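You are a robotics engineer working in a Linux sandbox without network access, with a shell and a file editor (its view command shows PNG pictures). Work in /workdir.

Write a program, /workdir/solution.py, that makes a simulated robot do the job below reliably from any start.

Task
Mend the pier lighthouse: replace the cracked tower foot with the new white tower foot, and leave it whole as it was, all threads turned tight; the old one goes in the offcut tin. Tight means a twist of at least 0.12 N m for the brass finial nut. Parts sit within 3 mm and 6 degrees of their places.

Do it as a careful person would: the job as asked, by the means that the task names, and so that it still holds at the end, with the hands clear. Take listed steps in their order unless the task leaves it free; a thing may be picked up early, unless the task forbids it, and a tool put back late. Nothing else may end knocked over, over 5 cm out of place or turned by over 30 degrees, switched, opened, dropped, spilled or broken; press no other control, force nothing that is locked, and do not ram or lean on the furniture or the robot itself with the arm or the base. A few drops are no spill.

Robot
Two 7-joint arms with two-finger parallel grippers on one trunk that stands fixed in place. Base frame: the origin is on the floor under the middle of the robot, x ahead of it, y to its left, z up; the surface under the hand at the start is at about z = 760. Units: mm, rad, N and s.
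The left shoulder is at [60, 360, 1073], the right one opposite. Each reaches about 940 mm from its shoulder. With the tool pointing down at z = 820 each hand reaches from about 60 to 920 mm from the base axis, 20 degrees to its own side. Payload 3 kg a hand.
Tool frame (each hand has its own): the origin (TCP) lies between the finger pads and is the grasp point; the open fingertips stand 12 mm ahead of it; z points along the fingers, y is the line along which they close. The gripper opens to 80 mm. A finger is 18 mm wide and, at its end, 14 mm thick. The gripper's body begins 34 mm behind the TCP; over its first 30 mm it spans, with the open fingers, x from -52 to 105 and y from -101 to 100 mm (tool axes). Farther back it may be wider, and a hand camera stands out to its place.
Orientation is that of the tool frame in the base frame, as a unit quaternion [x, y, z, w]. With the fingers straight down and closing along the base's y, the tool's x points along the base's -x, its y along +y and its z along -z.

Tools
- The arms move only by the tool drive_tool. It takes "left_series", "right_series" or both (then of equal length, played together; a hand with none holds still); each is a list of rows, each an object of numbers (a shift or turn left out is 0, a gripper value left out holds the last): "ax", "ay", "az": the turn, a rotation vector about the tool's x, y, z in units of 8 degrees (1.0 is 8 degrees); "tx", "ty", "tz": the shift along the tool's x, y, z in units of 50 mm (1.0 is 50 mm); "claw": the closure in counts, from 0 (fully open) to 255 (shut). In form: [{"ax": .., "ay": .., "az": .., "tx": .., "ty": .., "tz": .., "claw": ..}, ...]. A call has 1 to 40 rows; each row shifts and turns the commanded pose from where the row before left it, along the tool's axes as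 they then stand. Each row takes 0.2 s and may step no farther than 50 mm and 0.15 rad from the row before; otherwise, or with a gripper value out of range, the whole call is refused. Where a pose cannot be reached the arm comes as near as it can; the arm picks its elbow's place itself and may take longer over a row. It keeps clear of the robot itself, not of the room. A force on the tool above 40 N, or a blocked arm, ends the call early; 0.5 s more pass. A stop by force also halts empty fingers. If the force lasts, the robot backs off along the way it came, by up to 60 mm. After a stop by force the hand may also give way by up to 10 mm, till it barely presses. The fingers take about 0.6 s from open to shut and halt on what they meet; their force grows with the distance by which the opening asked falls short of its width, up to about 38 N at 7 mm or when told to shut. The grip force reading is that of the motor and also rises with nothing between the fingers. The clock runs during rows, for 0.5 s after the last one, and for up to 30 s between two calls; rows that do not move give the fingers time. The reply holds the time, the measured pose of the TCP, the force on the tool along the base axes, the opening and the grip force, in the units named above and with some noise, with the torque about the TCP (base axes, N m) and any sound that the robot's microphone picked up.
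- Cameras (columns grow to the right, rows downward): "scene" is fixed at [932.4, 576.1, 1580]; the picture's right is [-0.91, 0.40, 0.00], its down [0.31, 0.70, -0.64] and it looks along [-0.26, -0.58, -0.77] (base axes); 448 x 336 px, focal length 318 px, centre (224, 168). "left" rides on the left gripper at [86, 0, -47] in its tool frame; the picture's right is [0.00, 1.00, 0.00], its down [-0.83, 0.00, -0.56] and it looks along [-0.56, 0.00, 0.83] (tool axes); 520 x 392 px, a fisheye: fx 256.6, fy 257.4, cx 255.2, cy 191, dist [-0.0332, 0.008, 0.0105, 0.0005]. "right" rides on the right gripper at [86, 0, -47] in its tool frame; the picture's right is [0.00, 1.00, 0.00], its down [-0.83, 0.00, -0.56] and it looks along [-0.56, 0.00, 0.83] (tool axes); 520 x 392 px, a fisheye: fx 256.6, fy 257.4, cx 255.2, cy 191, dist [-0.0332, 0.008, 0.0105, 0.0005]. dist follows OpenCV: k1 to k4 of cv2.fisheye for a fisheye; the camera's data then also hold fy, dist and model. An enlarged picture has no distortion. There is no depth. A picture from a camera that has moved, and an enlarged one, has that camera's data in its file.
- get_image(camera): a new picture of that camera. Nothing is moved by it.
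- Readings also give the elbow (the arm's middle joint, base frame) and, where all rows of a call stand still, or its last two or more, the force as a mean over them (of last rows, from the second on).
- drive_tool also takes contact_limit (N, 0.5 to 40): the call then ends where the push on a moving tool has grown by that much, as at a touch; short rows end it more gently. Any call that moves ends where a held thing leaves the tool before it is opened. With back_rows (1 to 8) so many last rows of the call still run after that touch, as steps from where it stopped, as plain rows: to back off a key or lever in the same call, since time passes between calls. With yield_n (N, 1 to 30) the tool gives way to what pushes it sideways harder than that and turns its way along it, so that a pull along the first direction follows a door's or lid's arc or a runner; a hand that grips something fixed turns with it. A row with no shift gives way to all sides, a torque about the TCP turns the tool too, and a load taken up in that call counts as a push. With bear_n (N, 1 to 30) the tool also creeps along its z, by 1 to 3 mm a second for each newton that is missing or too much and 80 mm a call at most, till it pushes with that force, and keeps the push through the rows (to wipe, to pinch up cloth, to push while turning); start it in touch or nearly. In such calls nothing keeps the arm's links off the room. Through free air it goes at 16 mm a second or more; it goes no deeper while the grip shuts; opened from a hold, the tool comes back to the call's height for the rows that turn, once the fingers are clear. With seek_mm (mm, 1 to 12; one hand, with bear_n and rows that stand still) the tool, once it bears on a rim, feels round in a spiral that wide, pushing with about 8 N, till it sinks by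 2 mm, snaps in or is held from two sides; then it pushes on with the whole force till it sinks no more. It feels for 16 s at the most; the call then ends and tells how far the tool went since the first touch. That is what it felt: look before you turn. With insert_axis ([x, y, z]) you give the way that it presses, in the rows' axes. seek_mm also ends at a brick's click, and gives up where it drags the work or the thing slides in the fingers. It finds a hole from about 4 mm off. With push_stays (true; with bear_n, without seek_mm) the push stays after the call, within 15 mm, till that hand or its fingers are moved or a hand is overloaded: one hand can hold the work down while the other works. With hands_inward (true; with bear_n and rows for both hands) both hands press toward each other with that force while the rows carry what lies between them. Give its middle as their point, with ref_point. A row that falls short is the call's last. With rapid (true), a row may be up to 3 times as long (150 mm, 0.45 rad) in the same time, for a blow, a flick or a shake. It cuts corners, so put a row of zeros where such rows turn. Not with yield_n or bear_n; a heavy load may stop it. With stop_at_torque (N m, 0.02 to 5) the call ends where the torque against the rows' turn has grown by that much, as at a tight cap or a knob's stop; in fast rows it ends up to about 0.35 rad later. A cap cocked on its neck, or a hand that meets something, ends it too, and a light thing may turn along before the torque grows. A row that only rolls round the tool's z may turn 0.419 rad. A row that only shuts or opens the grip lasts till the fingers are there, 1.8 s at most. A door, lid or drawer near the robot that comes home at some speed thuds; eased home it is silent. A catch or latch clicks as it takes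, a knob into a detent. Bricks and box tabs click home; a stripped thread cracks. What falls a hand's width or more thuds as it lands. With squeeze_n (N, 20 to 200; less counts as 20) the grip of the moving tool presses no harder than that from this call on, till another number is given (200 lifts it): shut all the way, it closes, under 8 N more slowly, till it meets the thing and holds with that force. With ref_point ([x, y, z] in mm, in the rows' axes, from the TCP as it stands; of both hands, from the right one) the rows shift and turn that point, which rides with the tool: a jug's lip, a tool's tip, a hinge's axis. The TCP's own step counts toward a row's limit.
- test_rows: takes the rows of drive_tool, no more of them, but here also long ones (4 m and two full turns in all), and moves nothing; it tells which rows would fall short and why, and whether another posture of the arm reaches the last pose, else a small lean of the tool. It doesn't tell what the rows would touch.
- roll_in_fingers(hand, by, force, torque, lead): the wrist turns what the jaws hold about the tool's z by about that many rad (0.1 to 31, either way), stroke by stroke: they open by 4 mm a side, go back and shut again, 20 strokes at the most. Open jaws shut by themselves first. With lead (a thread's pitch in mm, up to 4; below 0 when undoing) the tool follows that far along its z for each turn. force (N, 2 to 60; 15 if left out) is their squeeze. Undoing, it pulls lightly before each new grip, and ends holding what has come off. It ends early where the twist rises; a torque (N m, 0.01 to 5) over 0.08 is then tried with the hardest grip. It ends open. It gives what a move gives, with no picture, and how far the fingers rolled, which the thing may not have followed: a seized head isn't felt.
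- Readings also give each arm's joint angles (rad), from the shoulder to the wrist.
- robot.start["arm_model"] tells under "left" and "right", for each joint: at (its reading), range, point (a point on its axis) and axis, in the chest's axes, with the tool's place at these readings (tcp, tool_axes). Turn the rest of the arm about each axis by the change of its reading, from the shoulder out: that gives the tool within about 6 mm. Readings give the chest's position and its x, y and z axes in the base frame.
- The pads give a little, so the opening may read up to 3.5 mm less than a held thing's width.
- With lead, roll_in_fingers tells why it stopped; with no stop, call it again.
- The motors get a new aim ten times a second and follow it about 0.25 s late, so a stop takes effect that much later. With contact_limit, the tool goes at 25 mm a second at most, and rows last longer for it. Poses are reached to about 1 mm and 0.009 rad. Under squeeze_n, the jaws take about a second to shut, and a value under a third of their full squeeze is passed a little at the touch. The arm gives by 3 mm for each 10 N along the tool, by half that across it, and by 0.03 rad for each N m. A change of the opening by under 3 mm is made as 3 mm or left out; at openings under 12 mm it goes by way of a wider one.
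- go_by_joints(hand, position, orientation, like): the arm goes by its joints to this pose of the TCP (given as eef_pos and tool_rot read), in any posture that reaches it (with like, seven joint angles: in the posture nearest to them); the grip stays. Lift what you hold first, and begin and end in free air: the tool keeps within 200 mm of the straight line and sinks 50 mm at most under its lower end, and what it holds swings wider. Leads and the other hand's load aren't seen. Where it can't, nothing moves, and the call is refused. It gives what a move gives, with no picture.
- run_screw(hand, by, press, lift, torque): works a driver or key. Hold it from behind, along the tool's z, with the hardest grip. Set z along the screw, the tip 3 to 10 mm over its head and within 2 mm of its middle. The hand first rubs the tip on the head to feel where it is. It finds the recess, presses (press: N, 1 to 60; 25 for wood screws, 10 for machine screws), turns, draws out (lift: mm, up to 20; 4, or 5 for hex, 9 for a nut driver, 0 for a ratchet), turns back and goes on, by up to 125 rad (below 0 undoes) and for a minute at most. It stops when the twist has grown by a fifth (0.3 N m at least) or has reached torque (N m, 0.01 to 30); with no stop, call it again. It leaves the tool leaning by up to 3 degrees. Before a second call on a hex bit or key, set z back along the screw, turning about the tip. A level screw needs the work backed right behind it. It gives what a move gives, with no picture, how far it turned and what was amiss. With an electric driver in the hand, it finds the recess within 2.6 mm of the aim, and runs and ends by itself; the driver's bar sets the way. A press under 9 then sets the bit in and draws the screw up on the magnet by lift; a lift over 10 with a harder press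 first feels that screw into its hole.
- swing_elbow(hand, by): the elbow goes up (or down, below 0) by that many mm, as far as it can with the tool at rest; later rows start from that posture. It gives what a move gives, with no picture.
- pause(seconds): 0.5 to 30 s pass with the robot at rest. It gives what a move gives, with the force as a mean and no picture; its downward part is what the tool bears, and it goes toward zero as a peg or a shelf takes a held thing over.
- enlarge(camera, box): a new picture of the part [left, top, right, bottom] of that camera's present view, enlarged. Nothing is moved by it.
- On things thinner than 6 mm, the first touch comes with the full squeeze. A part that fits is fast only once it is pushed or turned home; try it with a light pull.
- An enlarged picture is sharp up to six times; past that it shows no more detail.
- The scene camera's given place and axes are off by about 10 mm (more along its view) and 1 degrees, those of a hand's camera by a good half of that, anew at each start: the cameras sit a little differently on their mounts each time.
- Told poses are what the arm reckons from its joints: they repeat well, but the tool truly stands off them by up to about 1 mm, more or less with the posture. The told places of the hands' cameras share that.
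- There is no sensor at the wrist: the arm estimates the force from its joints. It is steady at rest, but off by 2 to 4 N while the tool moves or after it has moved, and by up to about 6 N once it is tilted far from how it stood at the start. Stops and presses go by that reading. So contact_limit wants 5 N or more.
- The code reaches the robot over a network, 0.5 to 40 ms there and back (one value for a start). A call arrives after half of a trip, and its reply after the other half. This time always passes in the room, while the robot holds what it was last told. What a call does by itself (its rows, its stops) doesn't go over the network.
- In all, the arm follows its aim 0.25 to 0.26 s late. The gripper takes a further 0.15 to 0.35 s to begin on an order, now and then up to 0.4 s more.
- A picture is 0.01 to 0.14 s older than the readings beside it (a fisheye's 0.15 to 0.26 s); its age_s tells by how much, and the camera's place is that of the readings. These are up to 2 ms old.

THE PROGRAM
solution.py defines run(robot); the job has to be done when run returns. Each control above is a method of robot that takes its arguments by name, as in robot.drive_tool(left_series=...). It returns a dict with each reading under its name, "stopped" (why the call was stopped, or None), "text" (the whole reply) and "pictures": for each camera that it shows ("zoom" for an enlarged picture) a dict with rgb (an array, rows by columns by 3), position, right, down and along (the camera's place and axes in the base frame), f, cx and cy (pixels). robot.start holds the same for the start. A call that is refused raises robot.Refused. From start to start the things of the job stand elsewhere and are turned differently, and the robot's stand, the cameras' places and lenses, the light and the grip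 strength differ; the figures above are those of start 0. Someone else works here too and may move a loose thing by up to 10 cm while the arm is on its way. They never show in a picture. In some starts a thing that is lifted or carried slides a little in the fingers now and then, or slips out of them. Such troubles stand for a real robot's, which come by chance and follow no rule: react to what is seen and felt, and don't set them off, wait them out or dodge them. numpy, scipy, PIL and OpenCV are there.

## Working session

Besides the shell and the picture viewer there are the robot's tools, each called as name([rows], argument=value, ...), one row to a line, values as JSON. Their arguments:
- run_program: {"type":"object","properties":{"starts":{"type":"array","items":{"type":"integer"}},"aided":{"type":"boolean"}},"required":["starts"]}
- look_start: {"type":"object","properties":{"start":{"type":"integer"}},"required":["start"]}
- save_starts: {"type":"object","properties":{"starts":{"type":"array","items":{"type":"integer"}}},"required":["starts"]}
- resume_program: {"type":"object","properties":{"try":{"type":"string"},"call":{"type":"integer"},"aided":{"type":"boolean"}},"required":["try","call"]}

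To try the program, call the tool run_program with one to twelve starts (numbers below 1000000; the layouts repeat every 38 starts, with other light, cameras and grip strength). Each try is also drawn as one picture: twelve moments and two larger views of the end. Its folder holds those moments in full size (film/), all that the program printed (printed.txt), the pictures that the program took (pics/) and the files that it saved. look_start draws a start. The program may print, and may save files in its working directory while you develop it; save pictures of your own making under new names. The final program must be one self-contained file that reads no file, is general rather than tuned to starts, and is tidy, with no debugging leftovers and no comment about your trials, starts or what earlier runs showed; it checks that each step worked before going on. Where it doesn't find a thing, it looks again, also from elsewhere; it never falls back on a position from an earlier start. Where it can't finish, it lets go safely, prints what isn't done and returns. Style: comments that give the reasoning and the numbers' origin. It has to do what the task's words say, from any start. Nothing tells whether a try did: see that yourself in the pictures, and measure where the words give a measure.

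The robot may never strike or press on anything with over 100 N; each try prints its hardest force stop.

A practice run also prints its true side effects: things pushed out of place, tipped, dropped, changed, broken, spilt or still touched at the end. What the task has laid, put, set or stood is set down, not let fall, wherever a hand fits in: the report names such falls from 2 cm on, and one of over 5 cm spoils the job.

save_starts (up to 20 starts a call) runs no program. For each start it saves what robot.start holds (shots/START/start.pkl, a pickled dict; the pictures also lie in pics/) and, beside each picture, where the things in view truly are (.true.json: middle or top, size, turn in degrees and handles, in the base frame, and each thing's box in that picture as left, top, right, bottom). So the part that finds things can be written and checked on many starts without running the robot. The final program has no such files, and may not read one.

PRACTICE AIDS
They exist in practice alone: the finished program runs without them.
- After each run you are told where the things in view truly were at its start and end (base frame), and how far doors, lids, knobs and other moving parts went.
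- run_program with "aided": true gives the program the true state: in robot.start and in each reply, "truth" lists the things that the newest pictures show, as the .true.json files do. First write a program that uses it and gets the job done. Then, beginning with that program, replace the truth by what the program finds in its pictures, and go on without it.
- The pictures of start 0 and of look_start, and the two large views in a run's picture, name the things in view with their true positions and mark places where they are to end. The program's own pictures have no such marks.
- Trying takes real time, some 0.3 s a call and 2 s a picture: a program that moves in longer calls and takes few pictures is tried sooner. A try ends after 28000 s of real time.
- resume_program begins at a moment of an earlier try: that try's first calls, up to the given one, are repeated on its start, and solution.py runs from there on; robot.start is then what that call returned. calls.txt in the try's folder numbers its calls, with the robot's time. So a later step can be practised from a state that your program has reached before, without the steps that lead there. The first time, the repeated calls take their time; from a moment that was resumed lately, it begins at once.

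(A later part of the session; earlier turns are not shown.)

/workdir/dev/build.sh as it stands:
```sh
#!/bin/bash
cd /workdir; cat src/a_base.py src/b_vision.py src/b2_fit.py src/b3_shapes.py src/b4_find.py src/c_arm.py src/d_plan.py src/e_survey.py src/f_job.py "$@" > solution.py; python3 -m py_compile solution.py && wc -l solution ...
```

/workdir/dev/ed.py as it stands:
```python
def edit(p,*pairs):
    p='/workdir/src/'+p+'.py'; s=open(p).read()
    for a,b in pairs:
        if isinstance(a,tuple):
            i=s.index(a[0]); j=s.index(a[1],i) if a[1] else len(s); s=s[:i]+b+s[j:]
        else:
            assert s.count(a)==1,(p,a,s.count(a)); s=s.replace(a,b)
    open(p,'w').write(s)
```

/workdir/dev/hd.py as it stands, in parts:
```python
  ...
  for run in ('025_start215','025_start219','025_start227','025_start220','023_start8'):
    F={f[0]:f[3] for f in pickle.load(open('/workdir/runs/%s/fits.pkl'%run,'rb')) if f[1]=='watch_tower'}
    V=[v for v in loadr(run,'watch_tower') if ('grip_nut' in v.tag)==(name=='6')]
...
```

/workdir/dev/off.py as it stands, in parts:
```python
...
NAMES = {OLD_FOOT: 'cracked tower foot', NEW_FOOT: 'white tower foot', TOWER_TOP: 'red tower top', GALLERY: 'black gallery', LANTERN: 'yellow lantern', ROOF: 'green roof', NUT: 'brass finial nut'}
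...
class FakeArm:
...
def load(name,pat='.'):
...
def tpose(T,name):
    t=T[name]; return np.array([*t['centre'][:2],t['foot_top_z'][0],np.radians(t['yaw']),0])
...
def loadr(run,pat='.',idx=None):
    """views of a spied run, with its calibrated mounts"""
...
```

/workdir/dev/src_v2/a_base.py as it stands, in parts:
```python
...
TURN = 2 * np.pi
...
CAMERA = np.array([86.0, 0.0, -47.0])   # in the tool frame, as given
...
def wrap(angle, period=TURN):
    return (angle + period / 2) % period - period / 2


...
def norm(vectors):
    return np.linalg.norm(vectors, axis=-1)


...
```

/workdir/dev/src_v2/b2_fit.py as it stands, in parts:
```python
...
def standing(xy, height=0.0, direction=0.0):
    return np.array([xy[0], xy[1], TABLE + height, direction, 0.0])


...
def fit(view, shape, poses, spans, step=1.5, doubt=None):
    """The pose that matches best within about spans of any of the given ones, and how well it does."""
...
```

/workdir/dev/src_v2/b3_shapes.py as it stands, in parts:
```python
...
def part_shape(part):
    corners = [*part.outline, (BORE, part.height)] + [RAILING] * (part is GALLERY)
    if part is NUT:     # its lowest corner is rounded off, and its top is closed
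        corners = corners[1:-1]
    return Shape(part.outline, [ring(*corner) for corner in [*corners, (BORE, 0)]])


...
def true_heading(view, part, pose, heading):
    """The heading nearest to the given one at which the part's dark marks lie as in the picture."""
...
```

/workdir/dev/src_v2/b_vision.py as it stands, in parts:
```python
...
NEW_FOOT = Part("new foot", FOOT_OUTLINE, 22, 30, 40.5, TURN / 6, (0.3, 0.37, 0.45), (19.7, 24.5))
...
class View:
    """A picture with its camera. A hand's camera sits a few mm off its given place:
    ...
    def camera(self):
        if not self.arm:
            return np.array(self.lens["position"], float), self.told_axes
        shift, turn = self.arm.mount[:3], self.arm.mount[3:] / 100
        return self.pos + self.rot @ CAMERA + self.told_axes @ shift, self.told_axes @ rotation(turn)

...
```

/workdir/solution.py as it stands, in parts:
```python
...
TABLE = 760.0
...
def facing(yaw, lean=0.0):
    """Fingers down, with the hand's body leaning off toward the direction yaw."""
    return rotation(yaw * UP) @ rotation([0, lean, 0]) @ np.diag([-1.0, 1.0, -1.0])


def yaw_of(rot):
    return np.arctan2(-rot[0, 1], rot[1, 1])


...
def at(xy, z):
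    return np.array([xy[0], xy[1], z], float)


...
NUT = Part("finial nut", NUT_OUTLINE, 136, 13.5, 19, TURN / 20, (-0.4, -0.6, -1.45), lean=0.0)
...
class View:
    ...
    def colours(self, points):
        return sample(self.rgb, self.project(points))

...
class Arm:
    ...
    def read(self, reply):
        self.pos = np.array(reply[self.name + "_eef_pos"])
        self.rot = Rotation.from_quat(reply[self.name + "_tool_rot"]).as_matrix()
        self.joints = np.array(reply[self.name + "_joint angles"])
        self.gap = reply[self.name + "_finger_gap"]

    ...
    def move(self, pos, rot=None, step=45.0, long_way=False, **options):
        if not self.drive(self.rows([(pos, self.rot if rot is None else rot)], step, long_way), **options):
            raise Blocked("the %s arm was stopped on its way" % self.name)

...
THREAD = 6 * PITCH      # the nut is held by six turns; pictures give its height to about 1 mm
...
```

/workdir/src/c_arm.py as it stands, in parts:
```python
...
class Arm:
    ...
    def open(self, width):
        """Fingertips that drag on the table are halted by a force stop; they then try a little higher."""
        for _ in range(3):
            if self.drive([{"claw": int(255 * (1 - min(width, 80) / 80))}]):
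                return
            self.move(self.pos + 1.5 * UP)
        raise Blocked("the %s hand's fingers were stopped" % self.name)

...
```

View /workdir/dev/mfoot.png

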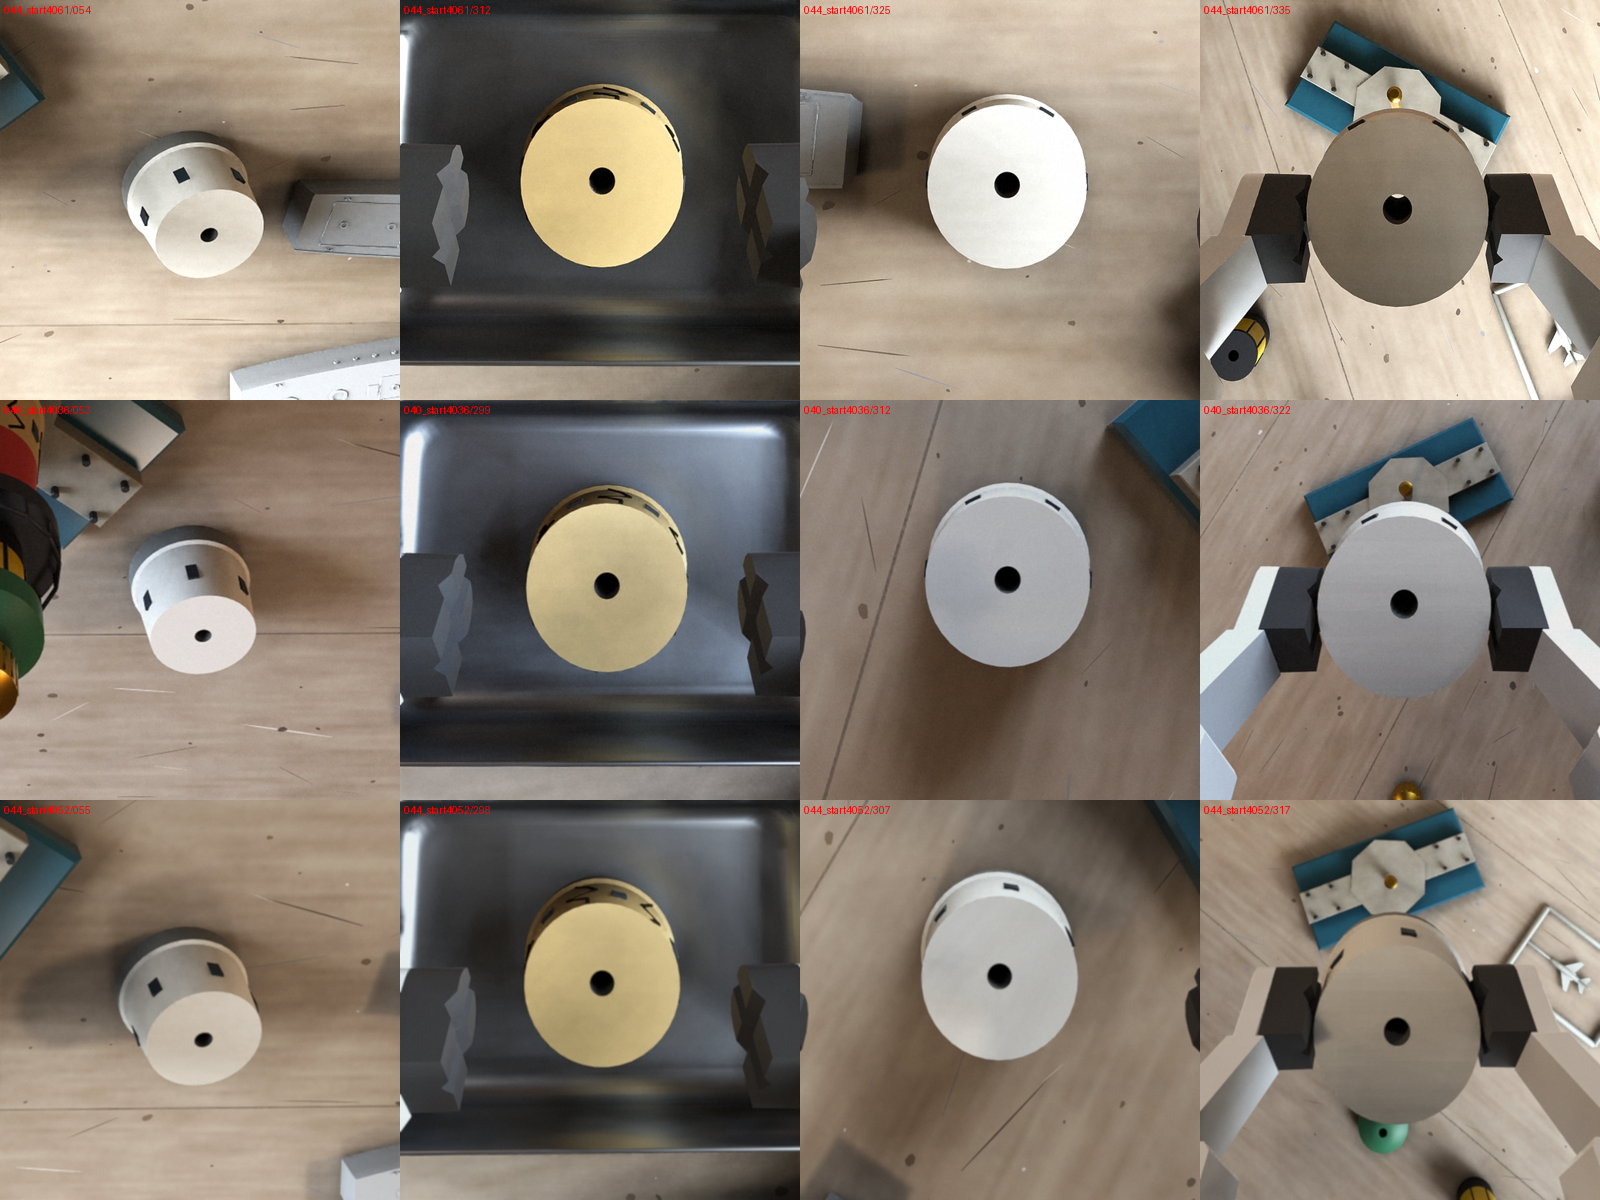

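```bash
cd /workdir && export OMP_NUM_THREADS=1 OPENBLAS_NUM_THREADS=1 && sed -n '41,70p' dev/off.py && cat > dev/headtest.py <<'E'
import sys; sys.path.insert(0,'/workdir/dev')
from off import *
import multiprocessing as mp, os
def one(r):
    try:
        V=[v for v in loadr(r,'(find_part|watch_part):new foot') if v.cam=='zoom']; F=pickle.load(open('/workdir/runs/%s/fits.pkl'%r,'rb')); out=[]
        for v in V:
            f=[x for x in F if x[0]==v.i]
            if not f or f[-1][4]<0.4: continue
            pose=f[-1][3]; t=tpose(v.T,NAMES[NEW_FOOT])
            if norm(pose[:2]-t[:2])>6: continue
            e=np.degrees(wrap(true_heading(v,NEW_FOOT,pose,0)-t[3],TURN/6)); eye=v.camera()[0]-pose[:3]
            out.append('%s e%4.0f (cam %3.0f, %2.0f deg)'%(v.tag.split('/')[-1][:5],e,np.degrees(wrap(np.arctan2(eye[1],eye[0])-t[3],TURN/6)),np.degrees(np.arctan2(norm(eye[:2]),eye[2]-25))))
        return r+' '+' | '.join(out)
    except Exception as e: return r+' '+repr(e)[:60]
R=[f.split('/')[3] for r in sys.argv[1:] for f in sorted(glob.glob('/workdir/runs/%s_*/fits.pkl'%r))]
with mp.Pool(2) as p:
    for s in p.imap(one,R): print(s,flush=True)
E
timeout 550 python3 dev/headtest.py 041 038 031 030 029 028 | cut -c1-150
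```

```text
def loadr(run,pat='.',idx=None):
    """views of a spied run, with its calibrated mounts"""
    arms={h:FakeArm(h) for h in('left','right')}; out=[]
    for m in re.finditer(r'calibrated (\w+) \[([^\]]*)\]',''.join(open(f).read() for f in glob.glob('/workdir/runs/%s/[po]*.txt'%run))): arms[m[1]].mount=np.array(m[2].split(),float)
    for i,(tag,rep,last,T,call,args) in enumerate(pickle.load(open('/workdir/runs/%s/log.pkl'%run,'rb'))):
        if call not in('enlarge','get_image') or not re.search(pat,tag) or (idx and i not in idx): continue
        for c,p in rep['pictures'].items():
            a=arms.get(args['camera'])
            if a: a.read(last)
            v=View(p,a); v.tag,v.i,v.T,v.cam,v.run=tag,i,T,c,run; v.part=BYNAME.get(tag.split(':')[1]); out.append(v)
    return out
def crop(v,items,centre,size=300,scale=1.5):
    u=v.project(centre[None])[0]*scale; return cv2.getRectSubPix(draw(v,items,scale),(size,size),(float(u[0]),float(u[1])))
041_start4003 find_ e  -0 (cam -23, 45 deg) | watch e  -1 (cam  19, 13 deg)
038_start3039 find_ e   0 (cam  -7, 49 deg) | watch e   0 (cam  28, 10 deg) | find_ e   1 (cam   9, 39 deg) | watch e   0 (cam   3, 10 deg) | find_ e 
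038_start3040 find_ e   1 (cam  -3, 50 deg) | watch e   0 (cam  -6, 14 deg)
038_start3045 find_ e  -0 (cam   3, 46 deg) | watch e  -0 (cam  19, 11 deg)
038_start3051 find_ e  -0 (cam  16, 33 deg) | watch e   0 (cam -15, 14 deg)
038_start3057 find_ e   1 (cam  -0, 48 deg) | watch e  -1 (cam  19, 11 deg)
038_start3067 find_ e  -0 (cam   4, 44 deg) | watch e  -1 (cam  12, 15 deg)
038_start3068 find_ e  -1 (cam -29, 42 deg) | watch e  -2 (cam -19, 10 deg)
038_start3070 find_ e  -1 (cam -14, 43 deg) | watch e  -1 (cam -17, 13 deg)
038_start3074 find_ e  -0 (cam  -1, 46 deg) | watch e   0 (cam  23, 11 deg)
038_start3077 find_ e   0 (cam  -6, 49 deg) | watch e   0 (cam -24, 12 deg)
038_start3078 find_ e   1 (cam  -3, 49 deg) | watch e  -0 (cam  -1, 12 deg)
038_start3095 find_ e   1 (cam  -0, 49 deg) | watch e  -0 (cam  25, 15 deg)
031_start3005 find_ e   1 (cam  30, 42 deg) | watch e   1 (cam -19, 15 deg)
031_start3006 find_ e  -0 (cam  -2, 28 deg) | watch e   0 (cam  14, 15 deg)
031_start3007 find_ e  -0 (cam   4, 46 deg) | watch e   1 (cam -28,  9 deg)
031_start3008 find_ e   1 (cam  12, 32 deg) | watch e   1 (cam -15, 11 deg)
031_start3009 find_ e  -0 (cam  -1, 42 deg) | watch e   0 (cam   7, 10 deg) | watch e   1 (cam  12, 54 deg) | find_ e  -0 (cam  28, 30 deg) | watch e 
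031_start3010 find_ e  -0 (cam   6, 43 deg) | watch e   1 (cam -24, 12 deg)
031_start3011 find_ e  -0 (cam  11, 22 deg) | watch e  -1 (cam -29, 10 deg)
031_start418 find_ e   1 (cam  -4, 49 deg) | watch e   0 (cam -17, 13 deg)
031_start455 find_ e   1 (cam  -5, 49 deg) | watch e  -0 (cam -25, 10 deg)
031_start456 find_ e   1 (cam  -4, 50 deg) | watch e   0 (cam -16, 14 deg)
031_start473 find_ e   0 (cam  -1, 47 deg) | watch e   0 (cam  -4, 11 deg)
031_start493 find_ e   0 (cam  -7, 49 deg) | watch e  -1 (cam  10, 11 deg)
030_start2005 find_ e  -1 (cam -21, 40 deg) | watch e  -1 (cam -22, 14 deg)
030_start2006 find_ e  -1 (cam -13, 44 deg) | watch e  -0 (cam -20, 16 deg)
030_start3001 find_ e   1 (cam  -6, 48 deg) | watch e   7 (cam  21,  8 deg)
030_start3002 find_ e   0 (cam  -2, 49 deg) | watch e  -0 (cam   4, 14 deg)
030_start3003 find_ e  -1 (cam -25, 20 deg) | watch e   0 (cam -17, 14 deg)
030_start3004 find_ e   0 (cam  -2, 42 deg) | watch e   0 (cam  -3, 13 deg)
030_start3005 find_ e   0 (cam  29, 41 deg) | watch e   0 (cam -20, 14 deg)
030_start3006 find_ e  -0 (cam  -1, 27 deg) | watch e  -0 (cam  12, 15 deg)
030_start380 find_ e   1 (cam  -2, 50 deg) | watch e   0 (cam   1, 14 deg)
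030_start418 find_ e   0 (cam  -4, 49 deg) | watch e  -0 (cam -17, 13 deg)
030_start435 find_ e   1 (cam  -1, 48 deg) | watch e  -0 (cam  25, 13 deg)
030_start455 find_ e   1 (cam  -5, 49 deg) | watch e   0 (cam -22, 11 deg)
029_start2000 find_ e   0 (cam -20, 35 deg) | watch e   0 (cam  13, 10 deg)
029_start2001 find_ e   0 (cam   9, 45 deg) | watch e  -0 (cam  16, 14 deg)
029_start2002 find_ e   0 (cam -28, 24 deg) | watch e  -0 (cam   1, 13 deg)
029_start2003 find_ e  -1 (cam   3, 43 deg) | watch e  -0 (cam -18, 12 deg)
029_start2004 find_ e  -1 (cam -29, 42 deg) | watch e  -2 (cam  -5, 11 deg)
029_start2005 find_ e  -1 (cam -21, 40 deg) | watch e  -1 (cam -21, 14 deg)
029_start2006 find_ e  -1 (cam -12, 44 deg) | watch e  -1 (cam  23, 17 deg)
029_start2007 find_ e  -1 (cam  -1, 42 deg) | watch e  -0 (cam -20, 13 deg)
029_start2008 find_ e   0 (cam  13, 41 deg) | watch e   1 (cam  -7, 12 deg)
029_start380 find_ e   0 (cam  -3, 50 deg)
029_start397 find_ e   0 (cam  -0, 48 deg) | watch e  -0 (cam   3, 13 deg)
029_start417 find_ e   0 (cam  -6, 49 deg) | watch e  -0 (cam  24, 11 deg)
028_start1003 find_ e  -0 (cam  -5, 44 deg) | watch e   0 (cam  -6, 13 deg) | watch e   0 (cam  -8, 14 deg) | watch e  -0 (cam   8, 14 deg)
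028_start379 find_ e   1 (cam  -6, 49 deg) | watch e  -0 (cam  24, 12 deg)
```

```bash
cd /workdir && export OMP_NUM_THREADS=1 OPENBLAS_NUM_THREADS=1 && cat > dev/head2.py <<'E'
import sys; sys.path.insert(0,'/workdir/dev')
from off import *
import json
from PIL import Image
def view_of(f):
    j=json.load(open(f+'.json')); j['rgb']=np.array(Image.open(f+'.png').convert('RGB')); a=FakeArm('right')
    C=np.array([j[k] for k in('right','down','along')]).T; T=np.array([[0,1,0],[-0.829,0,-0.559],[-0.559,0,0.829]]).T
    a.rot=Rotation.from_matrix(C@T.T).as_matrix(); a.pos=np.array(j['position'])-a.rot@CAMERA; a.gap=70; return View(j,a)
CASES=(('044_start4061/pics/325',(616,61),-91),('040_start4036/pics/312',(653,-5),-109),('044_start4052/pics/307',(628,22),-71),('044_start4061/pics/054',(616,61),-91),('040_start4036/pics/053',(653,-5),-109))
if __name__=='__main__':
  for f,xy,yaw in CASES:
    v=view_of('/workdir/runs/'+f+'_zoom'); pose,sc=fit(v,part_shape(NEW_FOOT),standing(xy),(18,18,18,0,0),1.5); eye=v.camera()[0]-pose[:3]; u=np.r_[eye[:2]/norm(eye[:2]),0,0,0]
    print(f,pose[:3],'%.2f'%sc,'view %.0f deg'%np.degrees(np.arctan2(norm(eye[:2]),eye[2]-25)),[round(np.degrees(wrap(true_heading(v,NEW_FOOT,pose+d*u,0)-np.radians(yaw),TURN/6))) for d in (-1,-.5,0,.5,1)])
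E
python3 dev/head2.py; for r in 044_start4061 040_start4036; do python3 - <<E
import json,glob,numpy as np
for f in sorted(glob.glob('/workdir/runs/$r/pics/*_zoom.json'))[32:36]:
    r=json.load(open(f))['right']; print(f[-33:],'hand yaw %.1f'%np.degrees(np.arctan2(-r[0],r[1])))
E
done
```

```text
044_start4061/pics/325 [623.71  63.64 756.45] 0.87 view 6 deg [-29, -29, -29, -29, -29]
040_start4036/pics/312 [656.48  -6.39 759.77] 0.91 view 8 deg [27, 25, 27, -11, -11]
044_start4052/pics/307 [623.18  25.71 763.26] 0.85 view 14 deg [1, 1, 1, 1, 1]
044_start4061/pics/054 [608.02  62.83 749.09] 0.84 view 37 deg [0, 0, 0, 0, 0]
040_start4036/pics/053 [652.74  -6.47 756.57] 0.76 view 43 deg [0, 0, 0, 0, 0]
/044_start4061/pics/325_zoom.json hand yaw -180.0
/044_start4061/pics/335_zoom.json hand yaw -110.3
/044_start4061/pics/346_zoom.json hand yaw -104.5
/044_start4061/pics/360_zoom.json hand yaw -59.2
/040_start4036/pics/312_zoom.json hand yaw 105.2
/040_start4036/pics/322_zoom.json hand yaw 119.8
/040_start4036/pics/333_zoom.json hand yaw 120.7
/040_start4036/pics/341_zoom.json hand yaw -74.1
```

```bash
cd /workdir/dev && set -e && export OMP_NUM_THREADS=1 OPENBLAS_NUM_THREADS=1 && rm -rf src_v3 && cp -r ../src src_v3 && python3 - <<'E'
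from ed import edit
edit('b_vision',('NUT_OUTLINE, 136, 13.5, 19','NUT_OUTLINE, 136, 14.5, 19'),
 ("the TCP over its underside: the pads touch no other part","the TCP over its underside: the fingertips clear what it stands on"))
edit('f_job',("""            arm.move(at(bench.pier, TABLE + NUT.seat + NUT.grip + np.clip(height, 0, 5)), facing(yaw_of(arm.rot)))
""","""            grip = NUT.grip - (height < THREAD / 2)     # for the hard turns, 1 mm deeper: on all of its knurl
            arm.move(at(bench.pier, TABLE + NUT.seat + grip + np.clip(height, 0, 5)), facing(yaw_of(arm.rot)))
"""))
edit('b3_shapes',("""    level = np.log(view.colours(points).mean((0, 2)) + 10)
""","""    if (facing_camera > 0).mean() * TURN < 1.25 * part.repeat:      # seen so steeply, it may show no whole mark
        return heading
    level = np.log(view.colours(points).mean((0, 2)) + 10)
"""))
edit('e_survey',("""                    bench.places[part] = pose
                    return
""","""                    bench.places[part] = pose
                    return self.note_heading(view, part, pose)
"""),("""        self.bench.headings[part] = true_heading(view, part, pose, self.bench.headings.get(part, self.bench.pier[3]))
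        return pose
""","""        self.note_heading(view, part, pose)
        return pose

    def note_heading(self, view, part, pose):
        self.bench.headings[part] = true_heading(view, part, pose, self.bench.headings.get(part, self.bench.pier[3]))
"""))
E
cd /workdir && dev/build.sh && awk 'length>120' solution.py | wc -l; diff dev/final_v3.py solution.py || true; sed -i 's/pose+d\*u,0)/pose+d*u,np.radians(yaw+3))/' dev/head2.py; python3 dev/head2.py
cat > dev/headtest3.py <<'E'
import sys; sys.path.insert(0,'/workdir/dev')
from off import *
import multiprocessing as mp
def one(r):
    V=[v for v in loadr(r,'(find_part|watch_part):(new foot|lantern)') if v.cam=='zoom']; F=pickle.load(open('/workdir/runs/%s/fits.pkl'%r,'rb')); out=[]
    for v in V:
        f=[x for x in F if x[0]==v.i]
        if not f or f[-1][4]<0.4: continue
        pose=f[-1][3]; t=tpose(v.T,NAMES[v.part]); h=true_heading(v,v.part,pose,0.123)
        if norm(pose[:2]-t[:2])>6 or abs(pose[4])>0.3: continue
        out.append((v.tag.split('/')[-1],None if h==0.123 else round(abs(np.degrees(wrap(h-t[3],v.part.repeat))),1)))
    return out
R=[f.split('/')[3] for r in sys.argv[1:] for f in sorted(glob.glob('/workdir/runs/%s_*/fits.pkl'%r))]
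with mp.Pool(2) as p: A=sum(p.map(one,R),[])
for k in sorted({a for a,_ in A}):
    E=[e for a,e in A if a==k]; print(k,len(E),'skipped',E.count(None),'worst',[float(x) for x in sorted(e for e in E if e is not None)[-5:]])
E
timeout 500 python3 dev/headtest3.py 041 038 033 031 030 029
```

```text
1414 solution.py
0
96c96
<     grip: float         # the TCP over its underside: the pads touch no other part
---
>     grip: float         # the TCP over its underside: the fingertips clear what it stands on
120c120
< NUT = Part("finial nut", NUT_OUTLINE, 136, 13.5, 19, TURN / 20, (-0.4, -0.6, -1.45), lean=0.0)
---
> NUT = Part("finial nut", NUT_OUTLINE, 136, 14.5, 19, TURN / 20, (-0.4, -0.6, -1.45), lean=0.0)
454a455,456
>     if (facing_camera > 0).mean() * TURN < 1.25 * part.repeat:      # seen so steeply, it may show no whole mark
>         return heading
1001c1003
<                     return
---
>                     return self.note_heading(view, part, pose)
1028c1030
<         self.bench.headings[part] = true_heading(view, part, pose, self.bench.headings.get(part, self.bench.pier[3]))
---
>         self.note_heading(view, part, pose)
1030a1033,1035
>     def note_heading(self, view, part, pose):
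>         self.bench.headings[part] = true_heading(view, part, pose, self.bench.headings.get(part, self.bench.pier[3]))
> 
1302c1307,1308
<             arm.move(at(bench.pier, TABLE + NUT.seat + NUT.grip + np.clip(height, 0, 5)), facing(yaw_of(arm.rot)))
---
>             grip = NUT.grip - (height < THREAD / 2)     # for the hard turns, 1 mm deeper: on all of its knurl
>             arm.move(at(bench.pier, TABLE + NUT.seat + grip + np.clip(height, 0, 5)), facing(yaw_of(arm.rot)))
044_start4061/pics/325 [623.71  63.64 756.45] 0.87 view 6 deg [3, 3, 3, 3, 3]
040_start4036/pics/312 [656.48  -6.39 759.77] 0.91 view 8 deg [3, 3, 3, 3, 3]
044_start4052/pics/307 [623.18  25.71 763.26] 0.85 view 14 deg [1, 1, 1, 1, 1]
044_start4061/pics/054 [608.02  62.83 749.09] 0.84 view 37 deg [0, 0, 0, 0, 0]
040_start4036/pics/053 [652.74  -6.47 756.57] 0.76 view 43 deg [0, 0, 0, 0, 0]
find_part:lantern 9 skipped 0 worst [0.4, 0.4, 0.6, 0.8, 1.2]
find_part:new foot 73 skipped 0 worst [0.8, 0.9, 0.9, 1.0, 1.0]
watch_part:lantern 129 skipped 1 worst [1.2, 1.3, 1.4, 1.4, 1.7]
watch_part:new foot 72 skipped 5 worst [0.8, 0.9, 1.1, 1.5, 1.5]
```

```bash
cd /workdir && cp solution.py dev/final_v4.py && wc -l solution.py && python -c "import ast;ast.parse(open('solution.py').read())" && diff dev/final_v3.py solution.py
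```

```text
1414 solution.py
96c96
<     grip: float         # the TCP over its underside: the pads touch no other part
---
>     grip: float         # the TCP over its underside: the fingertips clear what it stands on
120c120
< NUT = Part("finial nut", NUT_OUTLINE, 136, 13.5, 19, TURN / 20, (-0.4, -0.6, -1.45), lean=0.0)
---
> NUT = Part("finial nut", NUT_OUTLINE, 136, 14.5, 19, TURN / 20, (-0.4, -0.6, -1.45), lean=0.0)
454a455,456
>     if (facing_camera > 0).mean() * TURN < 1.25 * part.repeat:      # seen so steeply, it may show no whole mark
>         return heading
1001c1003
<                     return
---
>                     return self.note_heading(view, part, pose)
1028c1030
<         self.bench.headings[part] = true_heading(view, part, pose, self.bench.headings.get(part, self.bench.pier[3]))
---
>         self.note_heading(view, part, pose)
1030a1033,1035
>     def note_heading(self, view, part, pose):
>         self.bench.headings[part] = true_heading(view, part, pose, self.bench.headings.get(part, self.bench.pier[3]))
> 
1302c1307,1308
<             arm.move(at(bench.pier, TABLE + NUT.seat + NUT.grip + np.clip(height, 0, 5)), facing(yaw_of(arm.rot)))
---
>             grip = NUT.grip - (height < THREAD / 2)     # for the hard turns, 1 mm deeper: on all of its knurl
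>             arm.move(at(bench.pier, TABLE + NUT.seat + grip + np.clip(height, 0, 5)), facing(yaw_of(arm.rot)))
```

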